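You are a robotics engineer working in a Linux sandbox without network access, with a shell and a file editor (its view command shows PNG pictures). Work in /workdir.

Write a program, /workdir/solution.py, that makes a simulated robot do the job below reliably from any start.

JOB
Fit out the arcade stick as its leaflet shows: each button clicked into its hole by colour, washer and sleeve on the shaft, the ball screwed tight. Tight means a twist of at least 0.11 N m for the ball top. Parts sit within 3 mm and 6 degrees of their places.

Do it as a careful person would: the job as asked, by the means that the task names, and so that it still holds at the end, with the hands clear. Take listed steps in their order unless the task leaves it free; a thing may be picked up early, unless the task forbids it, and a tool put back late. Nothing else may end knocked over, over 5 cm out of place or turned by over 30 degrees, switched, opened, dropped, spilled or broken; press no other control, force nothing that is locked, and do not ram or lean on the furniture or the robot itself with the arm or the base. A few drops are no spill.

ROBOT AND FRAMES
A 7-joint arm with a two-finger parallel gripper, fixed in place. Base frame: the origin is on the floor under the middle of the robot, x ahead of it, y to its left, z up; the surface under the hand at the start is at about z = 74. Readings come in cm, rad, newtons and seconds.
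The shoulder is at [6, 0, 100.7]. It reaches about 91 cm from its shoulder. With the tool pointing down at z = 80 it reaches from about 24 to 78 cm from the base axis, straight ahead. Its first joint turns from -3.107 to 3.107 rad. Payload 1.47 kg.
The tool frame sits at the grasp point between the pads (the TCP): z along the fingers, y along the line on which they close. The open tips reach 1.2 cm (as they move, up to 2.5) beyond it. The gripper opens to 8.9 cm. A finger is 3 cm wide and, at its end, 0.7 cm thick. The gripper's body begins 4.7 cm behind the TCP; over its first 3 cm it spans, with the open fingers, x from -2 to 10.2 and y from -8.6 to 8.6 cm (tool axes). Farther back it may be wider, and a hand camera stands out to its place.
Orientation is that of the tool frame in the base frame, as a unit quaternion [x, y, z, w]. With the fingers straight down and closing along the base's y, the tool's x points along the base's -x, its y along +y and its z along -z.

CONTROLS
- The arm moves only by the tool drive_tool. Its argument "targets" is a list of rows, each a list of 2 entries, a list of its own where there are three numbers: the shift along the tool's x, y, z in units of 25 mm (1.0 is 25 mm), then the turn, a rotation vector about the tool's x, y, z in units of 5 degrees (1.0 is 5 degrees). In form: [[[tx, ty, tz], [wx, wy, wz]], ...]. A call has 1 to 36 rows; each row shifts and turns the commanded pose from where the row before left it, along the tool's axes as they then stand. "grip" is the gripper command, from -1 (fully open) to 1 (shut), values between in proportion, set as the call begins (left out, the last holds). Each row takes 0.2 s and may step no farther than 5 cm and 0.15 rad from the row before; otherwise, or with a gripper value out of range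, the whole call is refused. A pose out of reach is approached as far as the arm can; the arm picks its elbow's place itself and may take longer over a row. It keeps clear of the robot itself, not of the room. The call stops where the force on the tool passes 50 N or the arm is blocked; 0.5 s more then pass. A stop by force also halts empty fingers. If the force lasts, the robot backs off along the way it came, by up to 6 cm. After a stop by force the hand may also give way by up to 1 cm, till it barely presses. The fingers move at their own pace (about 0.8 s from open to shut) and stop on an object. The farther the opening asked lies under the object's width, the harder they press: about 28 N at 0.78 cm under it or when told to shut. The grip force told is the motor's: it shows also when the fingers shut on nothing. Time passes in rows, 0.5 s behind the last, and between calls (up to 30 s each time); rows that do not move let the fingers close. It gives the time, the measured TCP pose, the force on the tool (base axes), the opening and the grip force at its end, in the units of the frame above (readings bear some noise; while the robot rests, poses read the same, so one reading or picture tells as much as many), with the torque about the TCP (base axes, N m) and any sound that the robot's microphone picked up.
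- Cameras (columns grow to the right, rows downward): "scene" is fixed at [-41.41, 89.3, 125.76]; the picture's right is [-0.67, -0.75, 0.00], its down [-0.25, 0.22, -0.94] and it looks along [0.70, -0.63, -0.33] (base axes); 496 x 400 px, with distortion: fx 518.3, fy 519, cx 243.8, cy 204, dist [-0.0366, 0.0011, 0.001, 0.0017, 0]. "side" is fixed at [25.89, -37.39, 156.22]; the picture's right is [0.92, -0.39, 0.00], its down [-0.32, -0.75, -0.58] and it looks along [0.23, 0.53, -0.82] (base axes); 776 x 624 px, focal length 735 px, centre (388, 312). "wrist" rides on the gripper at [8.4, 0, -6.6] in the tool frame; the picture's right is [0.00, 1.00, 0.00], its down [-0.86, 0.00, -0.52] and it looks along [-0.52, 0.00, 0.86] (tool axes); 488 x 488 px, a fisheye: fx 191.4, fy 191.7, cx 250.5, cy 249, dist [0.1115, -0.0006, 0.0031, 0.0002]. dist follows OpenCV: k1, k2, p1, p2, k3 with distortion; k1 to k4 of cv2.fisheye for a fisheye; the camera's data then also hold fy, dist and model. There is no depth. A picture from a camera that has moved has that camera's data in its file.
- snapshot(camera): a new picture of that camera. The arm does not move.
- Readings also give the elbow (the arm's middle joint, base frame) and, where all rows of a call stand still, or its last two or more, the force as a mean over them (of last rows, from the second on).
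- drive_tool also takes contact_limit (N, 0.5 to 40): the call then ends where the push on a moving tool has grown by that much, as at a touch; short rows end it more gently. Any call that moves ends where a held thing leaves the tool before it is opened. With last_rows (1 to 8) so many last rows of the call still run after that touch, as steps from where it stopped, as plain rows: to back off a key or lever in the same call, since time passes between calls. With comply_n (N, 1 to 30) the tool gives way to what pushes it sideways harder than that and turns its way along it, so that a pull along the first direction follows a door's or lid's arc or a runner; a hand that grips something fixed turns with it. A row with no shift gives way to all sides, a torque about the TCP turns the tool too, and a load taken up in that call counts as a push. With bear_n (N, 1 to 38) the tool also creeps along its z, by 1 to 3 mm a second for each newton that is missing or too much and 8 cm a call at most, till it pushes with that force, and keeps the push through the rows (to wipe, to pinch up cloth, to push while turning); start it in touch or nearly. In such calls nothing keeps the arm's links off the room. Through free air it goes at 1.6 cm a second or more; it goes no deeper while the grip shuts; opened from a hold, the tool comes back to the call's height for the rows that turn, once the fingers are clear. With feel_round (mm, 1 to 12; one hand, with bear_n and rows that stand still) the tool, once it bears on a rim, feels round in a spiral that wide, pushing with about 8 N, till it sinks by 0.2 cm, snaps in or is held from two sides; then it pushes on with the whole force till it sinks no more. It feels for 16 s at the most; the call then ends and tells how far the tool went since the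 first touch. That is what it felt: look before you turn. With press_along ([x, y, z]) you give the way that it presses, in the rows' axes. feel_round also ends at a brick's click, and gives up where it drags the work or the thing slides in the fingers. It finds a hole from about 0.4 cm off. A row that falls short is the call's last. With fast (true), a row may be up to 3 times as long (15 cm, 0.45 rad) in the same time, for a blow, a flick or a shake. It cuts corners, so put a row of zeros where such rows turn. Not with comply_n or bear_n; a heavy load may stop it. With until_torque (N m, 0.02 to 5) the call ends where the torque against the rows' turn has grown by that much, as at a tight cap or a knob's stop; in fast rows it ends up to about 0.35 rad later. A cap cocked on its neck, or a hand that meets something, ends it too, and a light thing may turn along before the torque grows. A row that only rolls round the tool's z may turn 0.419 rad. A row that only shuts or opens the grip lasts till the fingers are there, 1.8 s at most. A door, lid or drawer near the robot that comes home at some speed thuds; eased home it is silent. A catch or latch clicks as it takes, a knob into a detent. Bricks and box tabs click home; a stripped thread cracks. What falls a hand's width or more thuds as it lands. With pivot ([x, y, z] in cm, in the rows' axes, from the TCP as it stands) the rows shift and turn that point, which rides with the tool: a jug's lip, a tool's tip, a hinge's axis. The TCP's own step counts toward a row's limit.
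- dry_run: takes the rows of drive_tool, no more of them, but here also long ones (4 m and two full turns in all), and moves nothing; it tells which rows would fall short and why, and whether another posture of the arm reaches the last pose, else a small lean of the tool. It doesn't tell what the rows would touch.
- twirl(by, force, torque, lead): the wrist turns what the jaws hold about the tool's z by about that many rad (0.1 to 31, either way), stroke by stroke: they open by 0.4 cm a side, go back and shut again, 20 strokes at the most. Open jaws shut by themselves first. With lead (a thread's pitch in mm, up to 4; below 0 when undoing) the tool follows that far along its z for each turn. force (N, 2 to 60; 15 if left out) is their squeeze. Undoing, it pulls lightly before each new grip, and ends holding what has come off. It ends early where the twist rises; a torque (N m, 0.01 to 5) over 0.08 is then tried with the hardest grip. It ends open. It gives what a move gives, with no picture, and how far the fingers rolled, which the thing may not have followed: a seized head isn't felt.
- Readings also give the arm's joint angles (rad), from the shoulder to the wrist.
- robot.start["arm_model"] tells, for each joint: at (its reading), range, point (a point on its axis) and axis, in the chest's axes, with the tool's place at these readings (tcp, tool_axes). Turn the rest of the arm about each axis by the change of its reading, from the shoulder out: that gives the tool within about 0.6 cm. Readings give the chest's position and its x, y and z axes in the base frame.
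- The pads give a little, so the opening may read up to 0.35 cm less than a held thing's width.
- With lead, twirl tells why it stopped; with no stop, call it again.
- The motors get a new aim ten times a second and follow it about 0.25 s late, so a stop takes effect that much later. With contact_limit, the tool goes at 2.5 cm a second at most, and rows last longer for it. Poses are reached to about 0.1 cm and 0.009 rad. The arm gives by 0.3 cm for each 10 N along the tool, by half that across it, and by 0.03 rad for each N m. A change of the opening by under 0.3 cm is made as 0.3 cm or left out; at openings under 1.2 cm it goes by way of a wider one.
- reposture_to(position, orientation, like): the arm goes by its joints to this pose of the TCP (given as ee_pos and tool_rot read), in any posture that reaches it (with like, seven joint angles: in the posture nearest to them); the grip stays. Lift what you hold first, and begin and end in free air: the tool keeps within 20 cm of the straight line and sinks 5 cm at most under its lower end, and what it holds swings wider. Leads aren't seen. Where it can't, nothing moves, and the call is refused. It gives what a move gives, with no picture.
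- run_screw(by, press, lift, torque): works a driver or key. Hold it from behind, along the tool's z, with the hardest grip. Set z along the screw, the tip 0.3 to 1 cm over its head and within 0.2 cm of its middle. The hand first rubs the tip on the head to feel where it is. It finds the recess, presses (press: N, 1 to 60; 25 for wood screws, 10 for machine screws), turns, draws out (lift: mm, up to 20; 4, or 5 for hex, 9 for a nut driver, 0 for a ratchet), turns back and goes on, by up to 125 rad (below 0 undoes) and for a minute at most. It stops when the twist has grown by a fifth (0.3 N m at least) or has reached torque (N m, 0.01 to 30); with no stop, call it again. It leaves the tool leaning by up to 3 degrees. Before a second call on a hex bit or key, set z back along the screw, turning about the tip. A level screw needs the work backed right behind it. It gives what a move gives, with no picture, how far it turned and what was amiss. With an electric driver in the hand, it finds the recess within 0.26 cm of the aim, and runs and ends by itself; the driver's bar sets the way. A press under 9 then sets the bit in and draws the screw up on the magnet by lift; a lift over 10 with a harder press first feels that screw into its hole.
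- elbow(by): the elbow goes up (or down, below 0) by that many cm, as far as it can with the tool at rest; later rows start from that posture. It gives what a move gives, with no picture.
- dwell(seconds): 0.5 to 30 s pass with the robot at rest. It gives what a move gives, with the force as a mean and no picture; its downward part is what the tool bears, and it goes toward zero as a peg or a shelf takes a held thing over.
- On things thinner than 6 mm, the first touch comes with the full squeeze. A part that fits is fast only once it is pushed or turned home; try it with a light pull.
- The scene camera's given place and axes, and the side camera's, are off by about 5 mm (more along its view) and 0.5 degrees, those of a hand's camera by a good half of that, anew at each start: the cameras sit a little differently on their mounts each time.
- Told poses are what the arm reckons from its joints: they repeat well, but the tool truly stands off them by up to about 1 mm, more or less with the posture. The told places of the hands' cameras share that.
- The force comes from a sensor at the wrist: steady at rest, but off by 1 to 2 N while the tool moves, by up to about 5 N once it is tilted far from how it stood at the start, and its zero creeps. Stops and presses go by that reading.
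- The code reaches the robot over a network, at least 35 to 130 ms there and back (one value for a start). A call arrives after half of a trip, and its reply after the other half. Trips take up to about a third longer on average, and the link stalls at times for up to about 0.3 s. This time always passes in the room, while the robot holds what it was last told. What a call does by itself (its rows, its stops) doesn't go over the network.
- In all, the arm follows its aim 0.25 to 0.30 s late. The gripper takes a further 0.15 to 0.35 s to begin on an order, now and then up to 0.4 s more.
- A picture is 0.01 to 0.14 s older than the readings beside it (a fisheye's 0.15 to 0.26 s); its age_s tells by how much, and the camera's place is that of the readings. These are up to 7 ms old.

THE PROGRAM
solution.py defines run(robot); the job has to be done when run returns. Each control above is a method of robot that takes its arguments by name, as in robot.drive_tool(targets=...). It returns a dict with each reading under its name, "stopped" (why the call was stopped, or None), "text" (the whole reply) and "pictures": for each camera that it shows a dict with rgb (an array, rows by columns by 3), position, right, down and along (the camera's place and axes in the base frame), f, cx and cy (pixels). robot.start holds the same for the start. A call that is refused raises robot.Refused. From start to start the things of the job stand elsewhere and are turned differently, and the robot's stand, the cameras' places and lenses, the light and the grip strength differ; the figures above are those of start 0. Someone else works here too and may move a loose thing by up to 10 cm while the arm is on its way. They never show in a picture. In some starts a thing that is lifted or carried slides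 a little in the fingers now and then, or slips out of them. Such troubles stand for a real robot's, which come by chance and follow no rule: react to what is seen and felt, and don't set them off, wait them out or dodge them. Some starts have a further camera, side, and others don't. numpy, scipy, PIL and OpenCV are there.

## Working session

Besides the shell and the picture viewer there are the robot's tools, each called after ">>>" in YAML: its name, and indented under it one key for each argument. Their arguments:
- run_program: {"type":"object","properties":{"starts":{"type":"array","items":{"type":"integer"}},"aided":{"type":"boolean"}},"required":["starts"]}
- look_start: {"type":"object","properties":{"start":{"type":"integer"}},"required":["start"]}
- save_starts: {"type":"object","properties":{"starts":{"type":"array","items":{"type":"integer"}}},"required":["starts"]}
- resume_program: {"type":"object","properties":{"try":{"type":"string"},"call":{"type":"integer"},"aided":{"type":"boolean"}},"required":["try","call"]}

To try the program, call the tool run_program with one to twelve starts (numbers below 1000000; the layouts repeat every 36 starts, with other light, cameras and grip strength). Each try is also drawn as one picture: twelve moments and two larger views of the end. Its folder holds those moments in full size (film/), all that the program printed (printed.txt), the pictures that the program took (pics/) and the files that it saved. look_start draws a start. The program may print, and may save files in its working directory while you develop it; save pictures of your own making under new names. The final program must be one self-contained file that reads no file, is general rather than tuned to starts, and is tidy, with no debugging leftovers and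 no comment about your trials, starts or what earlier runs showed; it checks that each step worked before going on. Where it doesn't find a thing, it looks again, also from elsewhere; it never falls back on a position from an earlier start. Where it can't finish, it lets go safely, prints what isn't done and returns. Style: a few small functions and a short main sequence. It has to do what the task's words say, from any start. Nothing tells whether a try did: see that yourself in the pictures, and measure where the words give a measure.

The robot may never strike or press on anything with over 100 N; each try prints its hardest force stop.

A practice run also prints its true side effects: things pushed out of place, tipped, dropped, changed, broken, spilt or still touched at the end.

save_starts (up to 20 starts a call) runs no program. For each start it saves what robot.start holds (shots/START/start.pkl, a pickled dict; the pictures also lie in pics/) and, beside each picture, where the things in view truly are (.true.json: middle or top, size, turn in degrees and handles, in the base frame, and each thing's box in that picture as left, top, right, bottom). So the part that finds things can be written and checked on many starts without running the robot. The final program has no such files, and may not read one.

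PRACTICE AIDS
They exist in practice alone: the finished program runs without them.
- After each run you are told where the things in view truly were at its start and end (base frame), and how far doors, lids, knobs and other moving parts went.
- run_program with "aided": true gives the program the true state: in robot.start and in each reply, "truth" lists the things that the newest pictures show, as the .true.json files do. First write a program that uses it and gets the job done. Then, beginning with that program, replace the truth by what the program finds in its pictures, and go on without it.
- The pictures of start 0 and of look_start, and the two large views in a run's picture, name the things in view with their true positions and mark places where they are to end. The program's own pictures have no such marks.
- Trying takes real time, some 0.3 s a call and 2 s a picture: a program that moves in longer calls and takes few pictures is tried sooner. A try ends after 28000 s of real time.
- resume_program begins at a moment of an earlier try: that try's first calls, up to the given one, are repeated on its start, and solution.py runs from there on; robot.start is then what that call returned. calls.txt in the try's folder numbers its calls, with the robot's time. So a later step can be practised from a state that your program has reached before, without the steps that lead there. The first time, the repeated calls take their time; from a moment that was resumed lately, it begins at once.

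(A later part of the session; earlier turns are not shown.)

View /workdir/tmp/side0.png

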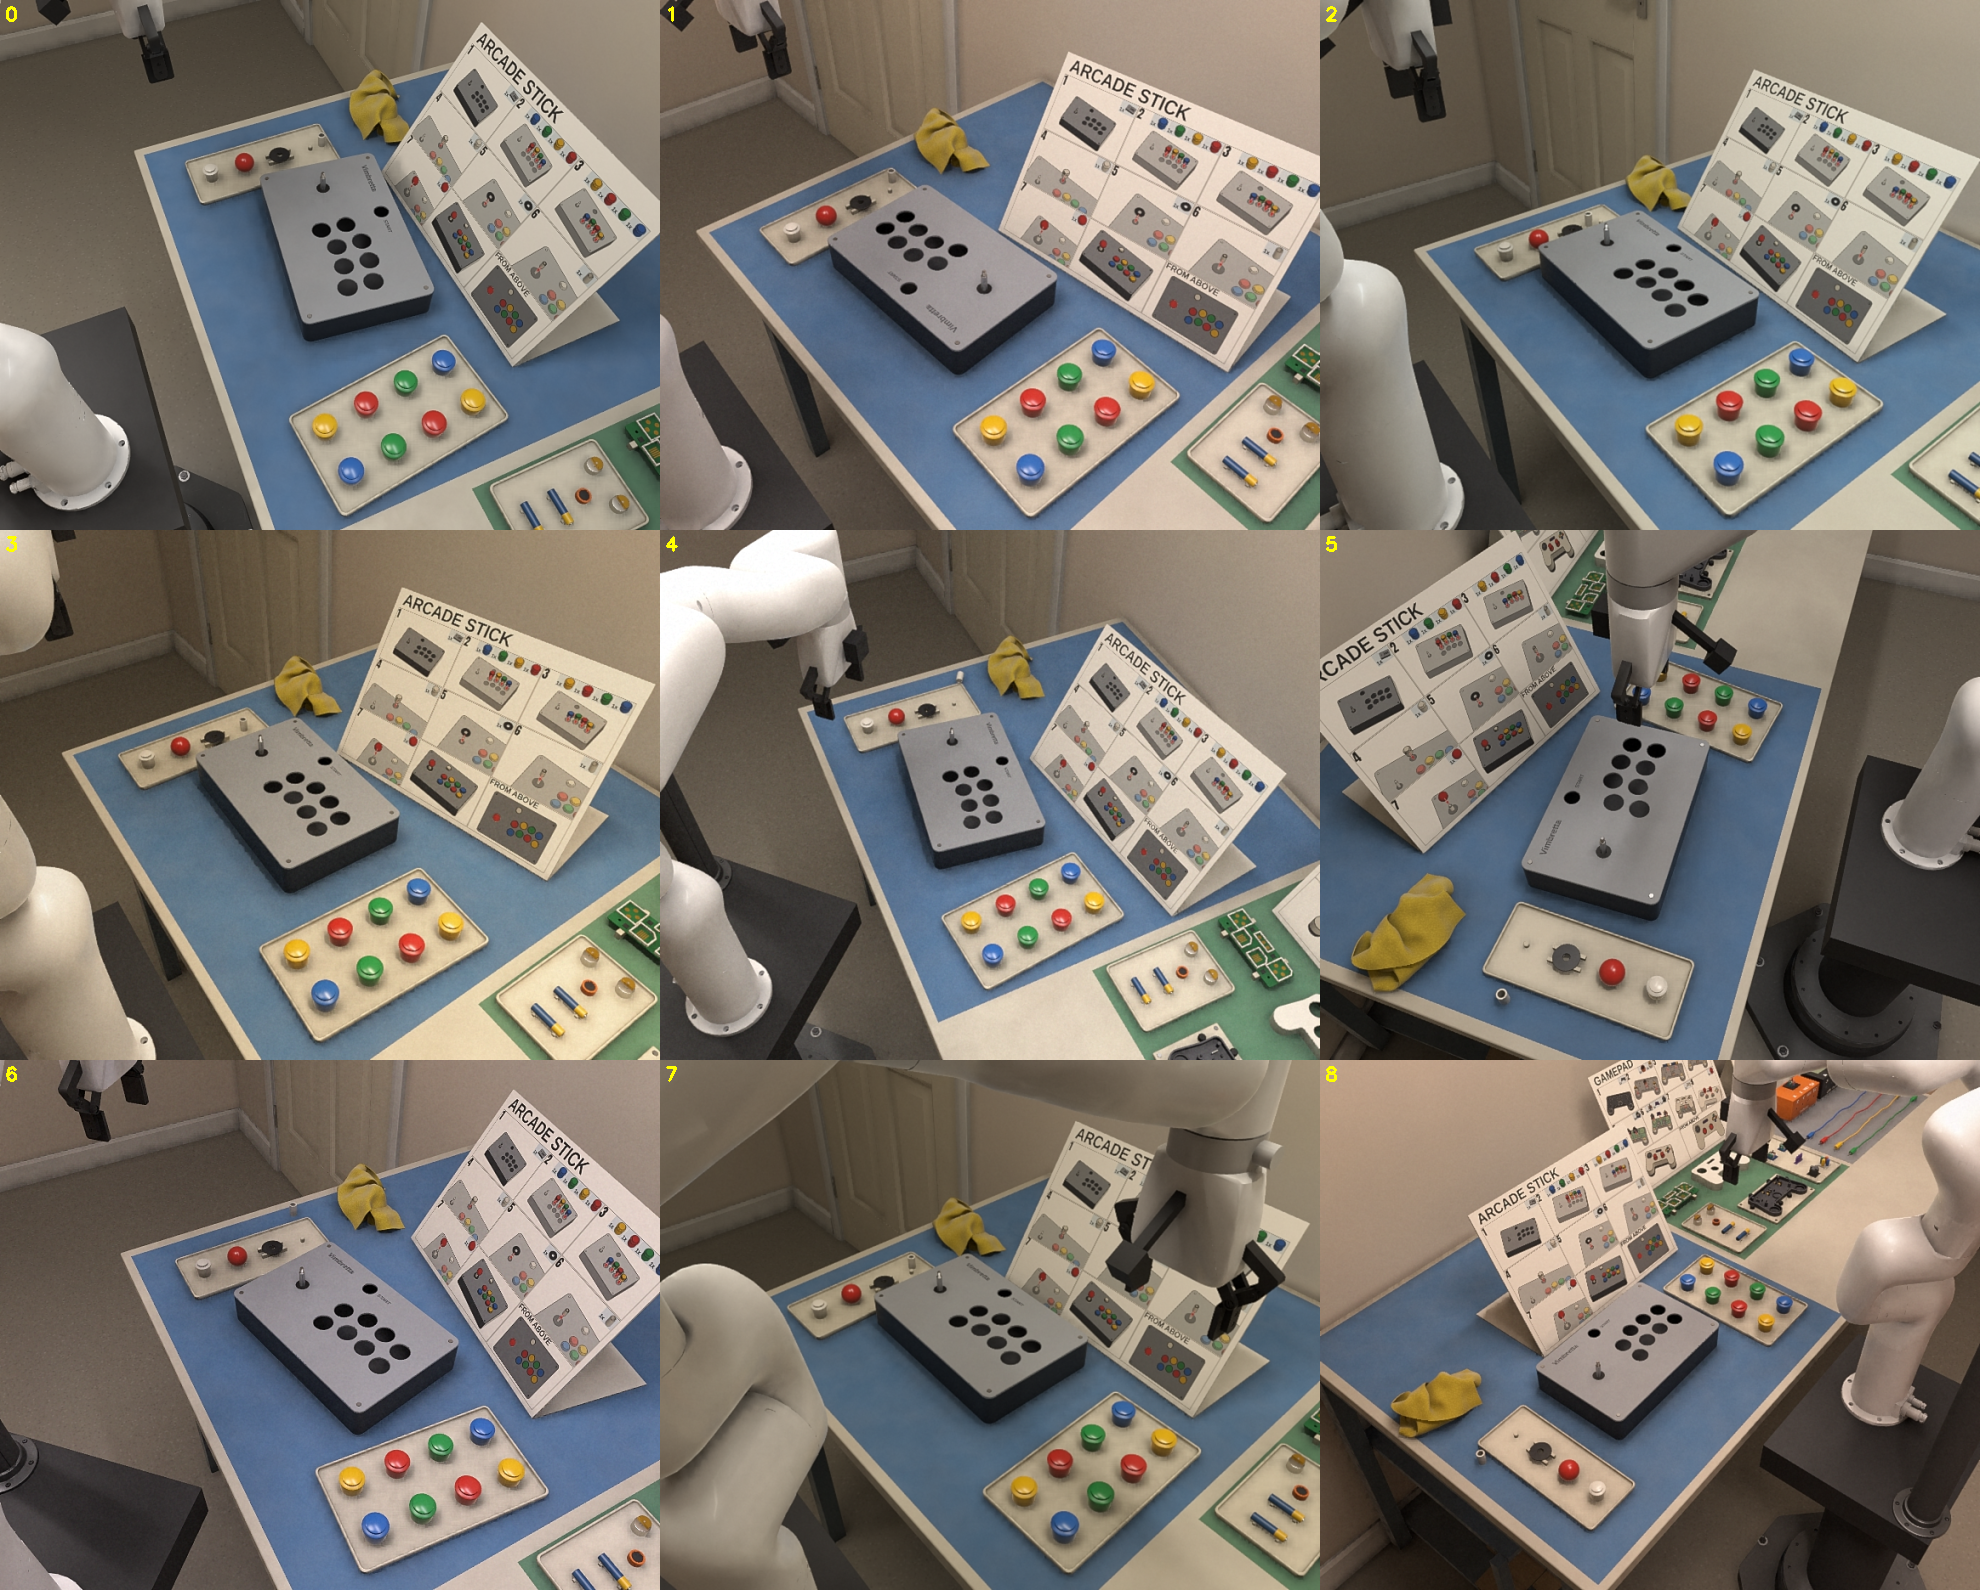

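View /workdir/tmp/side2.png

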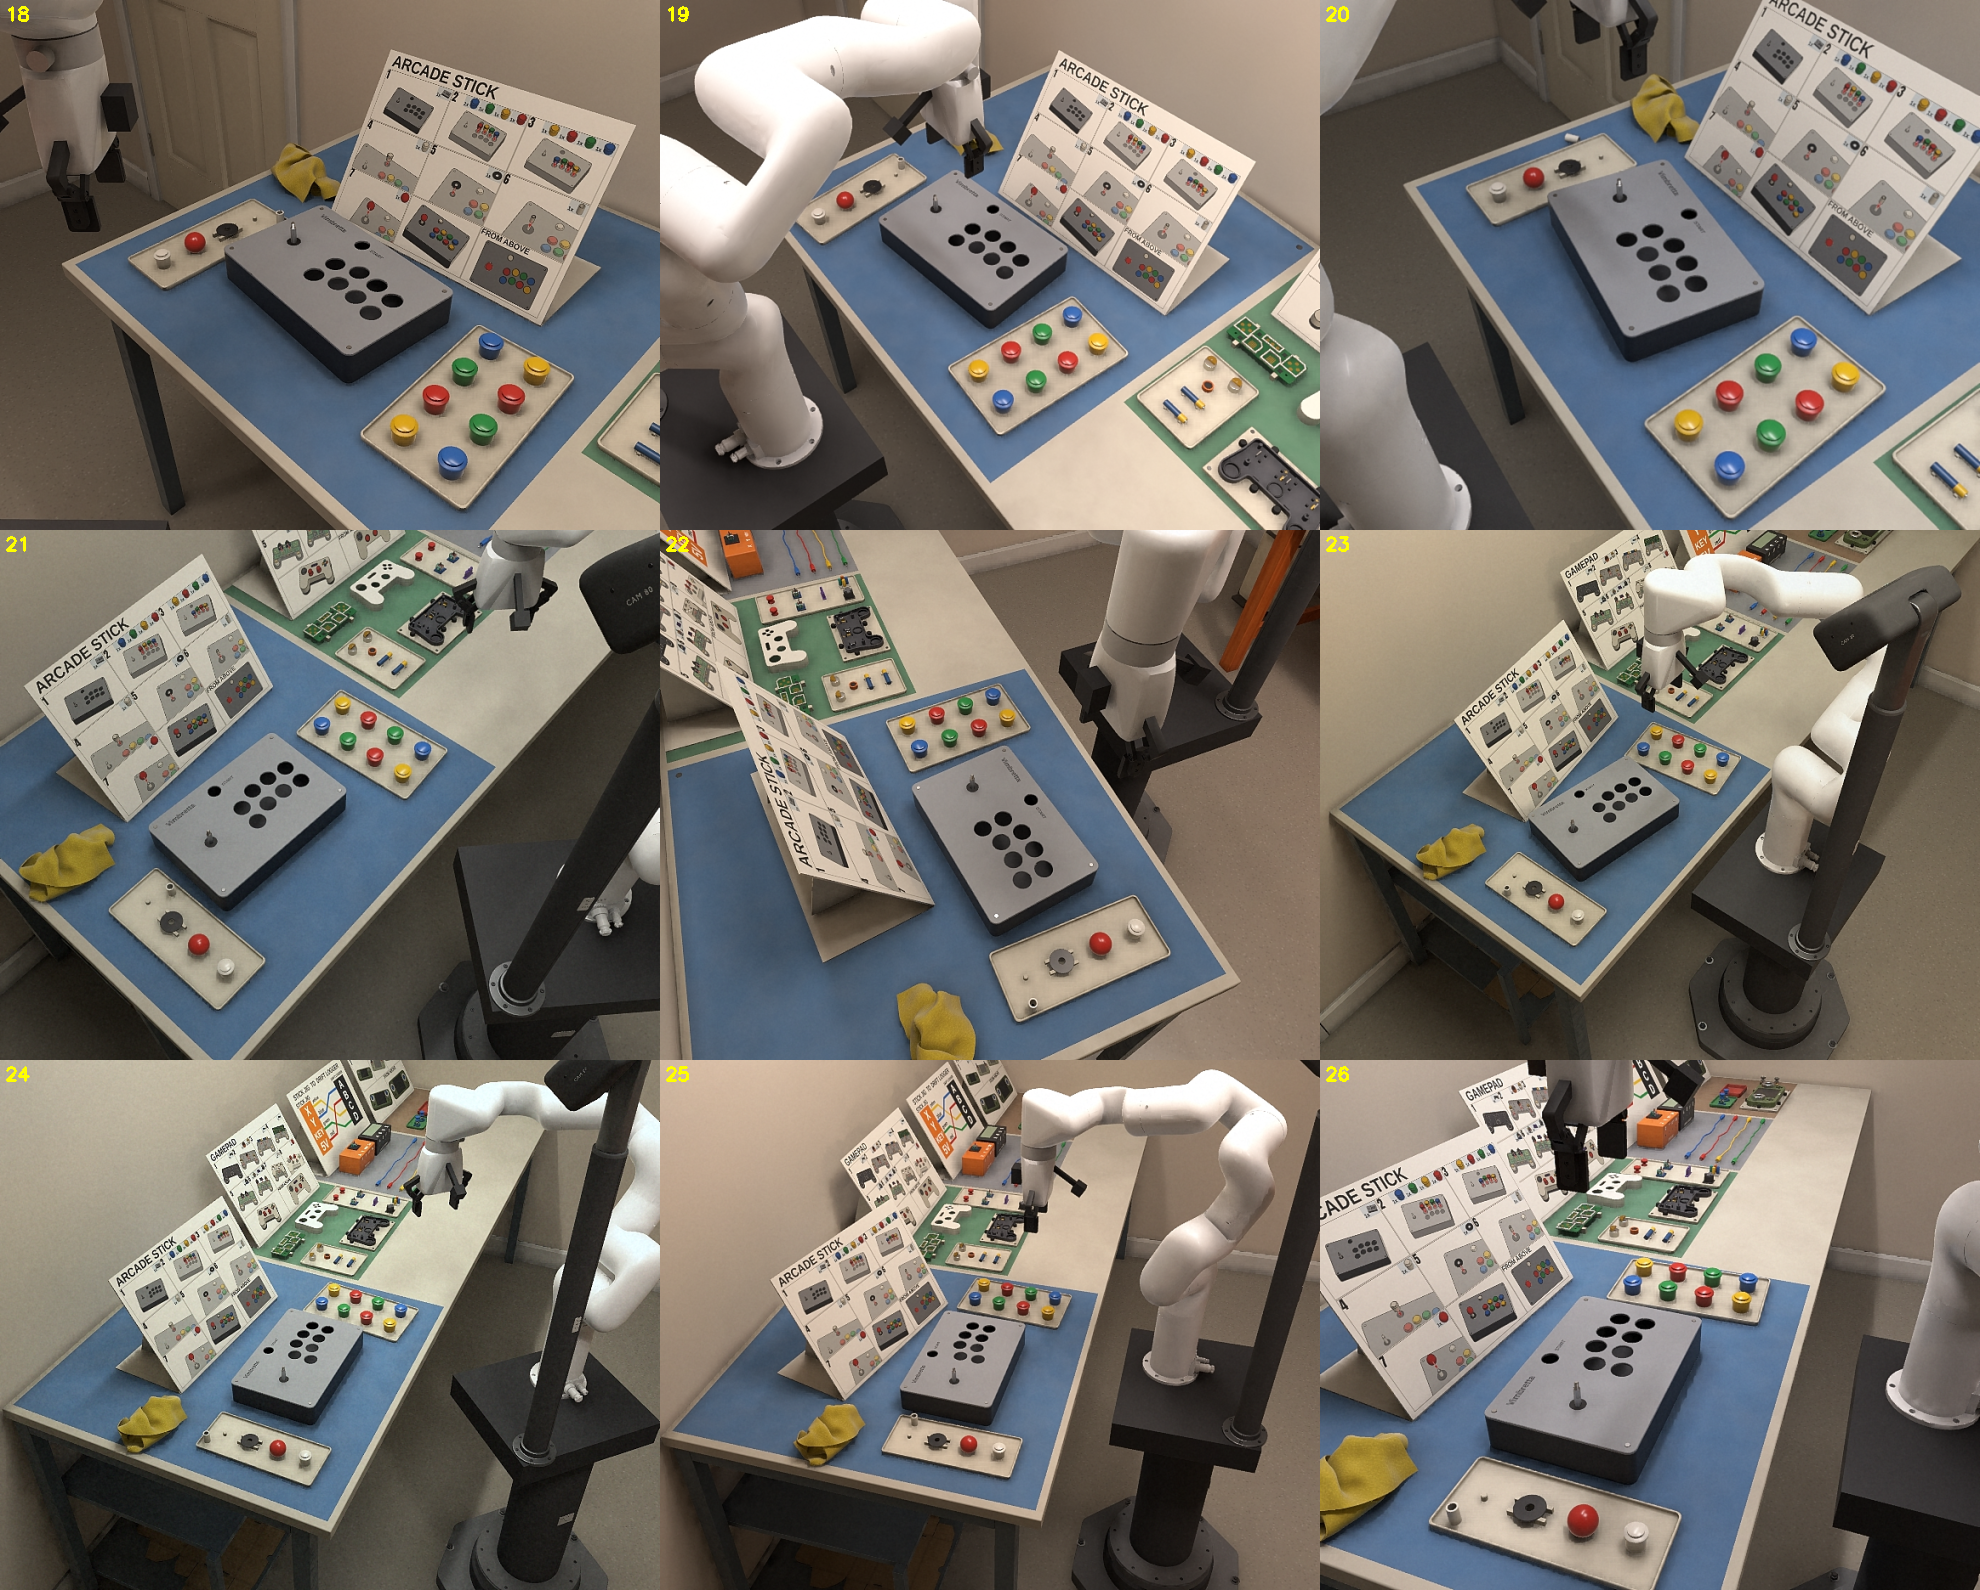

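```bash
cd /workdir; python3 - <<'E'
import json,glob
for i in range(36):
    for f in glob.glob(f'shots/{i}/pics/*side.true.json'):
        for t in json.load(open(f))['things']:
            if t['name'] in('shaft sleeve',): print(i,t)
for i in (5,9,10,14,19,20,23,26):
    for f in glob.glob(f'shots/{i}/pics/*.true.json'):
        for t in json.load(open(f))['things']:
            if 'leaflet' in t['name'] or 'button tray' in t['name']: print(i,t)
E
```

```text
0 {'name': 'shaft sleeve', 'centre': [57.6, 42.3, 75.6], 'size': [1.4, 1.4, 2.4], 'yaw': -102.0, 'tilt': 0, 'foot_top_z': [74.4, 76.8], 'box': [374, 156, 383, 173]}
1 {'name': 'shaft sleeve', 'centre': [57.3, 34.3, 75.6], 'size': [1.4, 1.4, 2.4], 'yaw': 96.0, 'tilt': 0, 'foot_top_z': [74.4, 76.8], 'box': [267, 198, 278, 216]}
2 {'name': 'shaft sleeve', 'centre': [53.3, 38.1, 75.6], 'size': [1.4, 1.4, 2.4], 'yaw': 95.0, 'tilt': 0, 'foot_top_z': [74.4, 76.8], 'box': [311, 249, 321, 267]}
3 {'name': 'shaft sleeve', 'centre': [50.2, 47.0, 75.6], 'size': [1.4, 1.4, 2.4], 'yaw': -90.0, 'tilt': 0, 'foot_top_z': [74.4, 76.8], 'box': [281, 220, 291, 238]}
4 {'name': 'shaft sleeve', 'centre': [10.8, 80.7, 74.6], 'size': [1.4, 1.4, 2.4], 'yaw': -165.0, 'tilt': 90, 'foot_top_z': [73.7, 75.6], 'box': [348, 166, 357, 180]}
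5 {'name': 'shaft sleeve', 'centre': [54.7, 44.6, 75.2], 'size': [1.4, 1.4, 2.4], 'yaw': 29.0, 'tilt': 0, 'foot_top_z': [74.0, 76.4], 'box': [207, 540, 224, 559]}
6 {'name': 'shaft sleeve', 'centre': [8.5, 79.8, 75.2], 'size': [1.4, 1.4, 2.4], 'yaw': -65.0, 'tilt': 0, 'foot_top_z': [74.0, 76.4], 'box': [340, 167, 349, 184]}
7 {'name': 'shaft sleeve', 'centre': [56.4, 48.5, 75.6], 'size': [1.4, 1.4, 2.4], 'yaw': -9.0, 'tilt': 0, 'foot_top_z': [74.4, 76.8], 'box': [291, 229, 301, 247]}
8 {'name': 'shaft sleeve', 'centre': [51.0, 54.1, 75.2], 'size': [1.4, 1.4, 2.4], 'yaw': -96.0, 'tilt': 0, 'foot_top_z': [74.0, 76.4], 'box': [183, 459, 196, 477]}
9 {'name': 'shaft sleeve', 'centre': [52.5, 36.8, 75.6], 'size': [1.4, 1.4, 2.4], 'yaw': -111.0, 'tilt': 0, 'foot_top_z': [74.4, 76.8], 'box': [169, 438, 182, 455]}
10 {'name': 'shaft sleeve', 'centre': [17.0, 65.6, 75.6], 'size': [1.4, 1.4, 2.4], 'yaw': -38.0, 'tilt': 0, 'foot_top_z': [74.4, 76.8], 'box': [188, 473, 201, 491]}
11 {'name': 'shaft sleeve', 'centre': [55.9, 42.6, 75.6], 'size': [1.4, 1.4, 2.4], 'yaw': -80.0, 'tilt': 0, 'foot_top_z': [74.4, 76.8], 'box': [315, 218, 325, 233]}
12 {'name': 'shaft sleeve', 'centre': [11.0, 72.0, 75.6], 'size': [1.4, 1.4, 2.4], 'yaw': -134.0, 'tilt': 0, 'foot_top_z': [74.4, 76.8], 'box': [330, 182, 340, 200]}
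13 {'name': 'shaft sleeve', 'centre': [19.5, 76.2, 75.6], 'size': [1.4, 1.4, 2.4], 'yaw': 29.0, 'tilt': 0, 'foot_top_z': [74.4, 76.8], 'box': [280, 444, 290, 460]}
14 {'name': 'shaft sleeve', 'centre': [53.3, 44.1, 75.6], 'size': [1.4, 1.4, 2.4], 'yaw': 171.0, 'tilt': 0, 'foot_top_z': [74.4, 76.8], 'box': [428, 199, 438, 208]}
15 {'name': 'shaft sleeve', 'centre': [20.0, 74.2, 75.6], 'size': [1.4, 1.4, 2.4], 'yaw': -150.0, 'tilt': 0, 'foot_top_z': [74.4, 76.8], 'box': [200, 442, 213, 458]}
16 {'name': 'shaft sleeve', 'centre': [53.5, 40.1, 75.6], 'size': [1.4, 1.4, 2.4], 'yaw': 12.0, 'tilt': 0, 'foot_top_z': [74.4, 76.8], 'box': [205, 534, 222, 557]}
17 {'name': 'shaft sleeve', 'centre': [14.4, 74.6, 75.6], 'size': [1.4, 1.4, 2.4], 'yaw': -50.0, 'tilt': 0, 'foot_top_z': [74.4, 76.8], 'box': [313, 249, 323, 257]}
18 {'name': 'shaft sleeve', 'centre': [24.5, 78.3, 75.6], 'size': [1.4, 1.4, 2.4], 'yaw': 59.0, 'tilt': 0, 'foot_top_z': [74.4, 76.8], 'box': [324, 248, 334, 263]}
19 {'name': 'shaft sleeve', 'centre': [53.3, 39.7, 75.6], 'size': [1.4, 1.4, 2.4], 'yaw': 107.0, 'tilt': 0, 'foot_top_z': [74.4, 76.8], 'box': [279, 185, 288, 200]}
20 {'name': 'shaft sleeve', 'centre': [53.8, 49.3, 74.6], 'size': [1.4, 1.4, 2.4], 'yaw': -147.0, 'tilt': 90, 'foot_top_z': [73.7, 75.6], 'box': [288, 157, 306, 169]}
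21 {'name': 'shaft sleeve', 'centre': [10.9, 71.8, 75.6], 'size': [1.4, 1.4, 2.4], 'yaw': 77.0, 'tilt': 0, 'foot_top_z': [74.4, 76.8], 'box': [195, 415, 207, 432]}
22 {'name': 'shaft sleeve', 'centre': [56.1, 56.2, 75.6], 'size': [1.4, 1.4, 2.4], 'yaw': 82.0, 'tilt': 0, 'foot_top_z': [74.4, 76.8], 'box': [432, 551, 445, 568]}
23 {'name': 'shaft sleeve', 'centre': [48.1, 46.1, 75.6], 'size': [1.4, 1.4, 2.4], 'yaw': 109.0, 'tilt': 0, 'foot_top_z': [74.4, 76.8], 'box': [216, 418, 225, 431]}
24 {'name': 'shaft sleeve', 'centre': [16.1, 79.7, 75.6], 'size': [1.4, 1.4, 2.4], 'yaw': 32.0, 'tilt': 0, 'foot_top_z': [74.4, 76.8], 'box': [238, 436, 248, 451]}
25 {'name': 'shaft sleeve', 'centre': [55.5, 33.1, 75.6], 'size': [1.4, 1.4, 2.4], 'yaw': -132.0, 'tilt': 0, 'foot_top_z': [74.4, 76.8], 'box': [295, 416, 303, 431]}
26 {'name': 'shaft sleeve', 'centre': [56.6, 40.8, 75.6], 'size': [1.4, 1.4, 2.4], 'yaw': -23.0, 'tilt': 0, 'foot_top_z': [74.4, 76.8], 'box': [147, 520, 167, 548]}
27 {'name': 'shaft sleeve', 'centre': [63.1, 54.5, 75.6], 'size': [1.4, 1.4, 2.4], 'yaw': -28.0, 'tilt': 0, 'foot_top_z': [74.4, 76.8], 'box': [354, 170, 365, 190]}
28 {'name': 'shaft sleeve', 'centre': [25.7, 74.7, 75.6], 'size': [1.4, 1.4, 2.4], 'yaw': 121.0, 'tilt': 0, 'foot_top_z': [74.4, 76.8], 'box': [324, 250, 334, 258]}
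29 {'name': 'shaft sleeve', 'centre': [11.7, 76.7, 75.6], 'size': [1.4, 1.4, 2.4], 'yaw': -25.0, 'tilt': 0, 'foot_top_z': [74.4, 76.8], 'box': [287, 203, 297, 221]}
30 {'name': 'shaft sleeve', 'centre': [27.9, 67.5, 75.6], 'size': [1.4, 1.4, 2.4], 'yaw': 106.0, 'tilt': 0, 'foot_top_z': [74.4, 76.8], 'box': [245, 445, 257, 463]}
31 {'name': 'shaft sleeve', 'centre': [9.3, 75.8, 75.6], 'size': [1.4, 1.4, 2.4], 'yaw': -45.0, 'tilt': 0, 'foot_top_z': [74.4, 76.8], 'box': [406, 198, 414, 215]}
32 {'name': 'shaft sleeve', 'centre': [13.4, 78.8, 75.6], 'size': [1.4, 1.4, 2.4], 'yaw': 76.0, 'tilt': 0, 'foot_top_z': [74.4, 76.8], 'box': [305, 224, 314, 240]}
33 {'name': 'shaft sleeve', 'centre': [15.3, 80.8, 75.6], 'size': [1.4, 1.4, 2.4], 'yaw': -109.0, 'tilt': 0, 'foot_top_z': [74.4, 76.8], 'box': [347, 249, 357, 263]}
34 {'name': 'shaft sleeve', 'centre': [15.9, 79.0, 75.6], 'size': [1.4, 1.4, 2.4], 'yaw': 26.0, 'tilt': 0, 'foot_top_z': [74.4, 76.8], 'box': [262, 432, 271, 447]}
35 {'name': 'shaft sleeve', 'centre': [14.4, 74.7, 75.6], 'size': [1.4, 1.4, 2.4], 'yaw': -90.0, 'tilt': 0, 'foot_top_z': [74.4, 76.8], 'box': [514, 553, 530, 574]}
5 {'name': 'button tray', 'centre': [46.3, -13.5, 74.5], 'size': [15.0, 26.4, 1.0], 'yaw': -98.0, 'tilt': 0, 'foot_top_z': [74.0, 75.0], 'box': [67, 94, 178, 254]}
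5 {'name': 'leaflet', 'centre': [79.3, 6.3, 87.3], 'size': [42.0, 19.3, 26.5], 'yaw': -107.0, 'tilt': 0, 'foot_top_z': [74.0, 100.5], 'box': [140, 267, 333, 390]}
5 {'name': 'button tray', 'centre': [46.3, -13.5, 74.5], 'size': [15.0, 26.4, 1.0], 'yaw': -98.0, 'tilt': 0, 'foot_top_z': [74.0, 75.0], 'box': [346, 155, 544, 275]}
5 {'name': 'leaflet', 'centre': [79.3, 6.3, 87.3], 'size': [42.0, 19.3, 26.5], 'yaw': -107.0, 'tilt': 0, 'foot_top_z': [74.0, 100.5], 'box': [0, 1, 330, 381]}
5 {'name': 'button tray', 'centre': [46.3, -13.5, 74.5], 'size': [15.0, 26.4, 1.0], 'yaw': -98.0, 'tilt': 0, 'foot_top_z': [74.0, 75.0], 'box': [238, 239, 440, 360]}
5 {'name': 'leaflet', 'centre': [79.3, 6.3, 87.3], 'size': [42.0, 19.3, 26.5], 'yaw': -107.0, 'tilt': 0, 'foot_top_z': [74.0, 100.5], 'box': [256, 41, 475, 241]}
9 {'name': 'button tray', 'centre': [40.4, -15.4, 74.5], 'size': [15.0, 26.4, 1.0], 'yaw': -86.0, 'tilt': 0, 'foot_top_z': [74.0, 75.0], 'box': [108, 119, 216, 254]}
9 {'name': 'leaflet', 'centre': [69.4, -3.5, 87.3], 'size': [42.0, 19.3, 26.5], 'yaw': -91.0, 'tilt': 0, 'foot_top_z': [74.0, 100.5], 'box': [136, 269, 334, 387]}
9 {'name': 'button tray', 'centre': [40.4, -15.4, 74.5], 'size': [15.0, 26.4, 1.0], 'yaw': -86.0, 'tilt': 0, 'foot_top_z': [74.0, 75.0], 'box': [339, 203, 512, 310]}
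9 {'name': 'leaflet', 'centre': [69.4, -3.5, 87.3], 'size': [42.0, 19.3, 26.5], 'yaw': -91.0, 'tilt': 0, 'foot_top_z': [74.0, 100.5], 'box': [104, 38, 350, 339]}
9 {'name': 'button tray', 'centre': [40.4, -15.4, 74.5], 'size': [15.0, 26.4, 1.0], 'yaw': -86.0, 'tilt': 0, 'foot_top_z': [74.0, 75.0], 'box': [246, 219, 358, 256]}
9 {'name': 'leaflet', 'centre': [69.4, -3.5, 87.3], 'size': [42.0, 19.3, 26.5], 'yaw': -91.0, 'tilt': 0, 'foot_top_z': [74.0, 100.5], 'box': [50, 109, 235, 272]}
10 {'name': 'button tray', 'centre': [51.9, 22.4, 74.5], 'size': [15.0, 26.4, 1.0], 'yaw': -46.0, 'tilt': 0, 'foot_top_z': [74.0, 75.0], 'box': [163, 170, 295, 290]}
10 {'name': 'leaflet', 'centre': [62.5, 51.5, 87.3], 'size': [42.0, 19.3, 26.5], 'yaw': -45.0, 'tilt': 0, 'foot_top_z': [74.0, 100.5], 'box': [262, 189, 499, 396]}
10 {'name': 'button tray', 'centre': [51.9, 22.4, 74.5], 'size': [15.0, 26.4, 1.0], 'yaw': -46.0, 'tilt': 0, 'foot_top_z': [74.0, 75.0], 'box': [323, 202, 495, 303]}
10 {'name': 'leaflet', 'centre': [62.5, 51.5, 87.3], 'size': [42.0, 19.3, 26.5], 'yaw': -45.0, 'tilt': 0, 'foot_top_z': [74.0, 100.5], 'box': [88, 48, 336, 350]}
10 {'name': 'button tray', 'centre': [51.9, 22.4, 74.5], 'size': [15.0, 26.4, 1.0], 'yaw': -46.0, 'tilt': 0, 'foot_top_z': [74.0, 75.0], 'box': [197, 267, 403, 370]}
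10 {'name': 'leaflet', 'centre': [62.5, 51.5, 87.3], 'size': [42.0, 19.3, 26.5], 'yaw': -45.0, 'tilt': 0, 'foot_top_z': [74.0, 100.5], 'box': [258, 88, 503, 294]}
14 {'name': 'button tray', 'centre': [47.3, -4.1, 74.5], 'size': [15.0, 26.4, 1.0], 'yaw': -91.0, 'tilt': 0, 'foot_top_z': [74.0, 75.0], 'box': [154, 104, 249, 240]}
14 {'name': 'leaflet', 'centre': [78.5, 18.5, 87.3], 'size': [42.0, 19.3, 26.5], 'yaw': -78.0, 'tilt': 0, 'foot_top_z': [74.0, 100.5], 'box': [219, 254, 432, 399]}
14 {'name': 'button tray', 'centre': [47.3, -4.1, 74.5], 'size': [15.0, 26.4, 1.0], 'yaw': -91.0, 'tilt': 0, 'foot_top_z': [74.0, 75.0], 'box': [288, 426, 567, 566]}
14 {'name': 'leaflet', 'centre': [78.5, 18.5, 87.3], 'size': [42.0, 19.3, 26.5], 'yaw': -78.0, 'tilt': 0, 'foot_top_z': [74.0, 100.5], 'box': [519, 52, 776, 480]}
14 {'name': 'button tray', 'centre': [47.3, -4.1, 74.5], 'size': [15.0, 26.4, 1.0], 'yaw': -91.0, 'tilt': 0, 'foot_top_z': [74.0, 75.0], 'box': [237, 185, 365, 255]}
14 {'name': 'leaflet', 'centre': [78.5, 18.5, 87.3], 'size': [42.0, 19.3, 26.5], 'yaw': -78.0, 'tilt': 0, 'foot_top_z': [74.0, 100.5], 'box': [23, 64, 229, 242]}
19 {'name': 'button tray', 'centre': [45.4, -14.3, 74.5], 'size': [15.0, 26.4, 1.0], 'yaw': -93.0, 'tilt': 0, 'foot_top_z': [74.0, 75.0], 'box': [89, 116, 191, 250]}
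19 {'name': 'leaflet', 'centre': [76.3, 1.8, 87.3], 'size': [42.0, 19.3, 26.5], 'yaw': -84.0, 'tilt': 0, 'foot_top_z': [74.0, 100.5], 'box': [138, 267, 333, 384]}
19 {'name': 'button tray', 'centre': [45.4, -14.3, 74.5], 'size': [15.0, 26.4, 1.0], 'yaw': -93.0, 'tilt': 0, 'foot_top_z': [74.0, 75.0], 'box': [339, 349, 550, 514]}
19 {'name': 'leaflet', 'centre': [76.3, 1.8, 87.3], 'size': [42.0, 19.3, 26.5], 'yaw': -84.0, 'tilt': 0, 'foot_top_z': [74.0, 100.5], 'box': [397, 59, 701, 372]}
19 {'name': 'button tray', 'centre': [45.4, -14.3, 74.5], 'size': [15.0, 26.4, 1.0], 'yaw': -93.0, 'tilt': 0, 'foot_top_z': [74.0, 75.0], 'box': [200, 263, 408, 372]}
19 {'name': 'leaflet', 'centre': [76.3, 1.8, 87.3], 'size': [42.0, 19.3, 26.5], 'yaw': -84.0, 'tilt': 0, 'foot_top_z': [74.0, 100.5], 'box': [259, 75, 503, 277]}
20 {'name': 'leaflet', 'centre': [76.6, 13.2, 87.3], 'size': [42.0, 19.3, 26.5], 'yaw': -90.0, 'tilt': 0, 'foot_top_z': [74.0, 100.5], 'box': [128, 268, 316, 376]}
20 {'name': 'leaflet', 'centre': [76.6, 13.2, 87.3], 'size': [42.0, 19.3, 26.5], 'yaw': -90.0, 'tilt': 0, 'foot_top_z': [74.0, 100.5], 'box': [429, 0, 776, 372]}
20 {'name': 'leaflet', 'centre': [76.6, 13.2, 87.3], 'size': [42.0, 19.3, 26.5], 'yaw': -90.0, 'tilt': 0, 'foot_top_z': [74.0, 100.5], 'box': [-14, 66, 188, 277]}
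23 {'name': 'button tray', 'centre': [41.5, -10.4, 74.5], 'size': [15.0, 26.4, 1.0], 'yaw': -83.0, 'tilt': 0, 'foot_top_z': [74.0, 75.0], 'box': [135, 125, 237, 256]}
23 {'name': 'leaflet', 'centre': [71.0, 9.5, 87.3], 'size': [42.0, 19.3, 26.5], 'yaw': -83.0, 'tilt': 0, 'foot_top_z': [74.0, 100.5], 'box': [188, 266, 374, 382]}
23 {'name': 'button tray', 'centre': [41.5, -10.4, 74.5], 'size': [15.0, 26.4, 1.0], 'yaw': -83.0, 'tilt': 0, 'foot_top_z': [74.0, 75.0], 'box': [358, 226, 495, 313]}
23 {'name': 'leaflet', 'centre': [71.0, 9.5, 87.3], 'size': [42.0, 19.3, 26.5], 'yaw': -83.0, 'tilt': 0, 'foot_top_z': [74.0, 100.5], 'box': [157, 106, 351, 345]}
23 {'name': 'button tray', 'centre': [41.5, -10.4, 74.5], 'size': [15.0, 26.4, 1.0], 'yaw': -83.0, 'tilt': 0, 'foot_top_z': [74.0, 75.0], 'box': [226, 174, 339, 220]}
23 {'name': 'leaflet', 'centre': [71.0, 9.5, 87.3], 'size': [42.0, 19.3, 26.5], 'yaw': -83.0, 'tilt': 0, 'foot_top_z': [74.0, 100.5], 'box': [17, 70, 203, 266]}
26 {'name': 'leaflet', 'centre': [79.0, 6.9, 87.3], 'size': [42.0, 19.3, 26.5], 'yaw': -95.0, 'tilt': 0, 'foot_top_z': [74.0, 100.5], 'box': [101, 258, 284, 390]}
26 {'name': 'leaflet', 'centre': [79.0, 6.9, 87.3], 'size': [42.0, 19.3, 26.5], 'yaw': -95.0, 'tilt': 0, 'foot_top_z': [74.0, 100.5], 'box': [0, 75, 298, 427]}
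26 {'name': 'leaflet', 'centre': [79.0, 6.9, 87.3], 'size': [42.0, 19.3, 26.5], 'yaw': -95.0, 'tilt': 0, 'foot_top_z': [74.0, 100.5], 'box': [275, 79, 477, 268]}
```

```bash
cd /workdir; python3 - <<'E'
import cv2,numpy as np
im=cv2.imread('shots/2/pics/000_side.png')
src=np.float32([[511,83],[776,188],[632,421],[423,272]])
H=cv2.getPerspectiveTransform(src,np.float32([[0,0],[1260,0],[1260,900],[0,900]]))
a=cv2.warpPerspective(im,H,(1260,900),flags=cv2.INTER_CUBIC)
im=cv2.imread('shots/26/pics/000_side.png')
b=cv2.resize(im[470:610,120:440],None,fx=1260/320,fy=1260/320,interpolation=cv2.INTER_CUBIC)
cv2.imwrite('tmp/a.png',np.vstack([a,b]))
E
```

```text
(no output)
```

View /workdir/tmp/a.png

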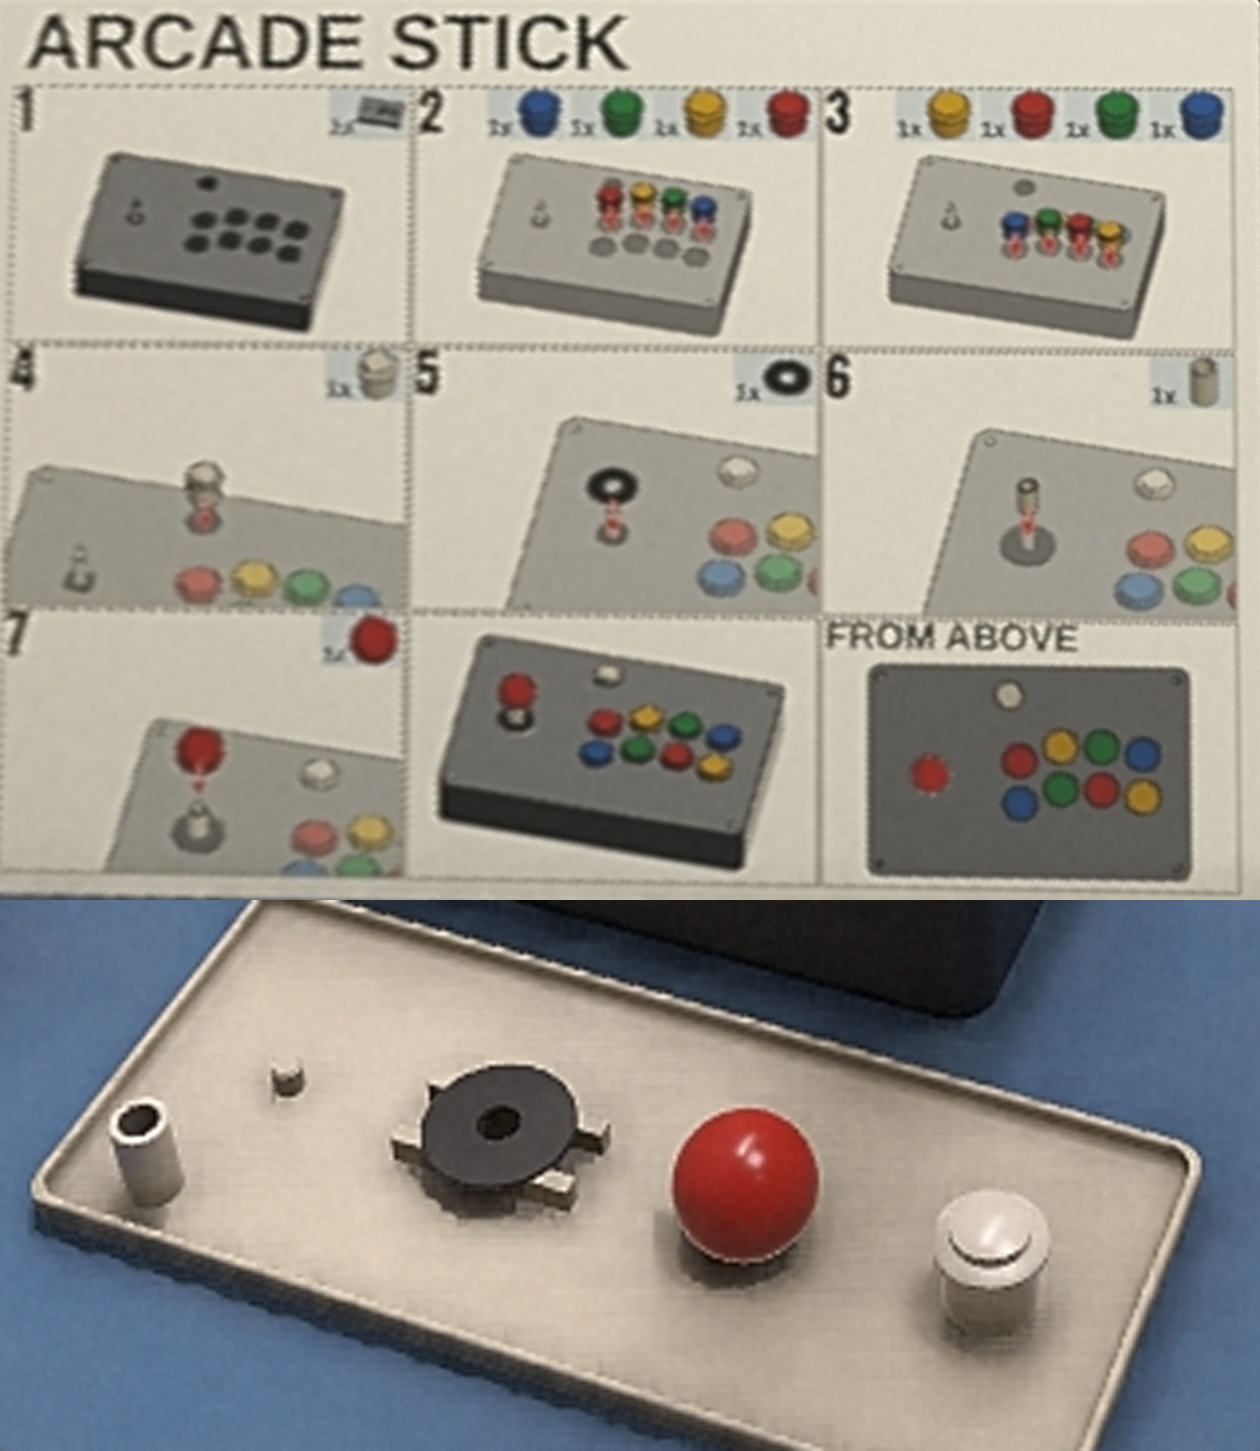

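```bash
cd /workdir; mkdir -p dev; cat > dev/base.py <<'E'
import numpy as np, cv2, pickle, time
from scipy.spatial.transform import Rotation as Rot

def down(yaw, tilt=0.0):
    """Tool axes with fingers down; yaw = heading of tool x (camera side); tilt about tool y."""
    c, s = np.cos(yaw), np.sin(yaw)
    R = np.array([[c, s, 0], [s, -c, 0], [0, 0, -1.0]])
    return R @ Rot.from_rotvec([0, tilt, 0]).as_matrix()

class Arm:
    def __init__(s, robot):
        s.r = robot; s.take(robot.start); s.n=0; s.log=[]
    def take(s, rep):
        s.rep = rep
        if 'ee_pos' in rep:
            s.p = np.array(rep['ee_pos'], float); s.R = Rot.from_quat(rep['tool_rot']).as_matrix()
        return rep
    def rows(s, p, R, step=3.0, turn=0.12):
        p=np.array(p,float)
        rv = Rot.from_matrix(s.R.T @ R).as_rotvec()
        n = max(1, int(np.ceil(max(np.linalg.norm(p - s.p) / step, np.linalg.norm(rv) / turn))))
        out = []
        for i in range(n):
            Ri = s.R @ Rot.from_rotvec(rv * i / n).as_matrix()
            out.append([list(Ri.T @ (p - s.p) / n / 2.5), list(np.degrees(rv / n) / 5)])
        return out
    def go(s, p, R=None, step=3.0, turn=0.12, **kw):
        R = s.R if R is None else R
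        rows = s.rows(p, R, step, turn)
        while rows:
            rep = s.take(s.r.drive_tool(targets=rows[:36], **kw)); rows = rows[36:]
            if rep['stopped']: break
        return rep
    def grip(s, w, **kw):
        return s.take(s.r.drive_tool(targets=[[[0,0,0],[0,0,0]]], grip=float(np.clip(1-2*w/8.9,-1,1)), **kw))
    def snap(s, cam='wrist', tag=''):
        rep=s.r.snapshot(camera=cam)
        s.log.append(dict(tag=tag,cam=cam,pic=rep['pictures'][cam],p=s.p.copy(),R=s.R.copy(),opening=s.rep.get('opening'),truth=rep.get('truth')))
        return rep
    def save(s):
        pickle.dump(s.log,open('log.pkl','wb'))
    def show(s,tag=''):
        r=s.rep
        print(tag,'t',r['time_s'],'p',r['ee_pos'],'F',r['wrist_force'],'T',r['torque'],'open',r['opening'],'gf',r['grip_force'],'stop',r['stopped'],'snd',r.get('sound'))
def thing(rep,name):
    t=rep['truth']; t=t['things'] if isinstance(t,dict) else t
    return [x for x in t if name in x['name']]
E
cat > dev/e1.py <<'E'
def run(robot):
    a=Arm(robot)
    print(robot.start['truth'])
    t0=time.time()
    r=a.go([50,18,95],down(np.pi)); print(time.time()-t0); print(r['text']); print(list(r.keys()), list(r['pictures']))
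    t0=time.time()
    r=a.snap(); print(time.time()-t0); print(r['text']); print(list(r.keys()))
    print(robot.dry_run(targets=a.rows([10,82,77],down(np.pi/2),50,3))['text'])
    print(robot.dry_run(targets=a.rows([10,82,77],down(np.pi/2),50,3)))
    for yaw in (180,135,90,45,90,135,180,225,270):
        a.go([50,16,88],down(np.radians(yaw))); a.show(yaw); print(a.rep['joint angles']); a.snap(tag=f'case{yaw}')
    a.go([45,-11,92],down(np.pi)); a.snap(tag='buttons')
    a.go([34,8,92]); a.go([35,8,78])
    for w in (8.9,6,4.5,3.3,2.7,1.4,0):
        a.grip(w); a.show(f'grip {w}'); a.snap(tag=f'open{w}')
        a.go([35,8,74.5],step=0.3,contact_limit=3); a.show('touch')
        a.take(robot.dwell(seconds=0.5)); a.show('dwell')
        a.go([35,8,78]); a.show('up')
    a.grip(8.9)
    a.go([35,8,92]); a.go([46,42,92]); a.snap(tag='lever')
    for x in (36.4,42.6,49.2,57.6):
        a.go([x,42,81]); a.snap(tag=f'lever{x}')
    a.go([46,42,95])
    a.save()
E
cat dev/base.py dev/e1.py > solution.py
```

```text
(no output)
```

>>> run_program:
  starts: [0]
  aided: true

```text
start 0: the program ran to its end; ended at 82 s after 74 calls; force stops 0; side effects: none; picture: runs/003_start0/film.png
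truly, at the start (base frame, cm): arcade stick case middle [51.1, 18.4, 78.7], turned -97.0 degrees; dust washer middle [49.2, 42.0, 75.3], turned -90.0 degrees; shaft sleeve middle [57.6, 42.3, 75.6], turned -102.0 degrees; red arcade button middle [50.5, -14.0, 75.8], turned -83.0 degrees; yellow arcade button middle [37.0, -8.7, 75.8], turned -83.0 degrees; green arcade button middle [44.2, -14.7, 75.8], turned -83.0 degrees; blue arcade button middle [56.1, -6.5, 75.8], turned -83.0 degrees; blue arcade button middle [37.8, -15.5, 75.8], turned -83.0 degrees; green arcade button middle [49.7, -7.2, 75.8], turned -83.0 degrees; red arcade button middle [43.4, -8.0, 75.8], turned -83.0 degrees; yellow arcade button middle [56.9, -13.2, 75.8], turned -83.0 degrees; small white button middle [36.4, 42.0, 75.8], turned -90.0 degrees; ball top middle [42.6, 42.0, 76.0], turned -90.0 degrees; lever tray middle [46.0, 42.0, 74.6], turned -90.0 degrees
truly, at the end (base frame, cm): arcade stick case middle [51.1, 18.4, 78.7], turned -97.0 degrees; dust washer middle [49.2, 42.0, 75.3], turned -90.0 degrees; shaft sleeve middle [57.6, 42.3, 75.6], turned -102.0 degrees; red arcade button middle [50.5, -14.0, 75.8], turned -83.0 degrees; yellow arcade button middle [37.0, -8.7, 75.8], turned -83.0 degrees; green arcade button middle [44.2, -14.7, 75.8], turned -83.0 degrees; blue arcade button middle [56.1, -6.5, 75.8], turned -83.0 degrees; blue arcade button middle [37.8, -15.5, 75.8], turned -83.0 degrees; green arcade button middle [49.7, -7.2, 75.8], turned -83.0 degrees; red arcade button middle [43.4, -8.0, 75.8], turned -83.0 degrees; yellow arcade button middle [56.9, -13.2, 75.8], turned -83.0 degrees; small white button middle [36.4, 42.0, 75.8], turned -90.0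 degrees; ball top middle [42.6, 42.0, 76.0], turned -90.0 degrees; lever tray middle [46.0, 42.0, 74.6], turned -90.0 degrees; duster middle [70.5, 45.8, 76.1], its own corners [[67.3, 42.1, 74.1], [74.0, 36.9, 74.1], [65.4, 40.6, 74.1], [77.3, 49.4, 74.1]], 18% lying open; leaflet middle [74.7, 10.8, 87.3], turned -89.0 degrees
n 4.48 gf 0.2 stop None snd None
up t 45.2 p [34.98, 8.03, 78.02] F [-0.3, -0.2, -0.3] T [0.02, -0.04, 0.01] open 4.48 gf 0.0 stop None snd None
grip 3.3 t 46.5 p [35.02, 8.02, 78.02] F [-0.2, 0.0, 0.1] T [0.0, -0.03, 0.0] open 3.28 gf 0.0 stop None snd None
touch t 48.6 p [35.06, 8.04, 76.5] F [0.3, -0.1, 0.5] T [0.0, 0.02, 0.01] open 3.28 gf 0.0 stop stopped in row 7: the force on the tool changed by as much as was asked; the commanded pose now lies on the row's line, as far along as the tool got snd None
dwell t 49.7 p [35.05, 8.04, 76.5] F [0.2, -0.1, 0.4] T [0.0, 0.0, 0.01] open 3.28 gf 0.0 stop None snd None
up t 50.6 p [34.97, 7.93, 78.0] F [0.6, -0.3, 0.1] T [0.05, 0.08, 0.01] open 3.28 gf 0.0 stop None snd None
grip 2.7 t 51.8 p [34.97, 7.93, 77.98] F [-0.1, -0.1, 0.1] T [0.02, -0.01, 0.0] open 2.68 gf 0.0 stop None snd None
touch t 54.0 p [35.0, 8.0, 76.52] F [0.0, -0.4, 0.9] T [0.01, -0.02, 0.01] open 2.68 gf 0.2 stop stopped in row 7: the force on the tool changed by as much as was asked; the commanded pose now lies on the row's line, as far along as the tool got snd None
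dwell t 55.1 p [34.99, 8.01, 76.52] F [0.2, -0.3, 0.7] T [0.02, 0.01, 0.0] open 2.68 gf 0.1 stop None snd None
up t 55.9 p [34.93, 8.01, 78.03] F [0.0, -0.1, 0.0] T [0.01, -0.01, 0.0] open 2.68 gf 0.0 stop None snd None
grip 1.4 t 57.2 p [35.0, 7.95, 78.01] F [-0.2, -0.2, -0.1] T [0.03, -0.03, 0.0] open 1.4 gf 0.0 stop None snd None
touch t 59.3 p [35.03, 8.04, 76.54] F [0.3, -0.2, 0.4] T [0.01, 0.03, 0.01] open 1.4 gf 0.0 stop stopped in row 7: the force on the tool changed by as much as was asked; the commanded pose now lies on the row's line, as far along as the tool got snd None
dwell t 60.4 p [35.02, 8.04, 76.54] F [0.3, -0.2, 0.2] T [0.02, 0.04, 0.01] open 1.4 gf 0.0 stop None snd None
up t 61.3 p [35.0, 8.06, 77.97] F [0.0, -0.2, -0.2] T [0.02, -0.01, 0.01] open 1.4 gf 0.0 stop None snd None
grip 0 t 62.5 p [35.0, 8.06, 77.95] F [-0.1, 0.0, -0.2] T [0.0, -0.01, 0.01] open 0.0 gf 22.6 stop None snd None
touch t 64.7 p [35.01, 7.98, 76.45] F [-0.1, 0.1, 0.7] T [-0.01, 0.0, 0.01] open 0.0 gf 22.6 stop stopped in row 7: the force on the tool changed by as much as was asked; the commanded pose now lies on the row's line, as far along as the tool got snd None
dwell t 65.8 p [35.0, 7.99, 76.45] F [-0.1, -0.1, 0.3] T [0.0, 0.0, 0.02] open 0.0 gf 22.5 stop None snd None
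up t 66.7 p [35.0, 8.02, 77.98] F [-0.1, -0.1, -0.1] T [0.0, -0.02, 0.01] open 0.0 gf 22.5 stop None snd None
```

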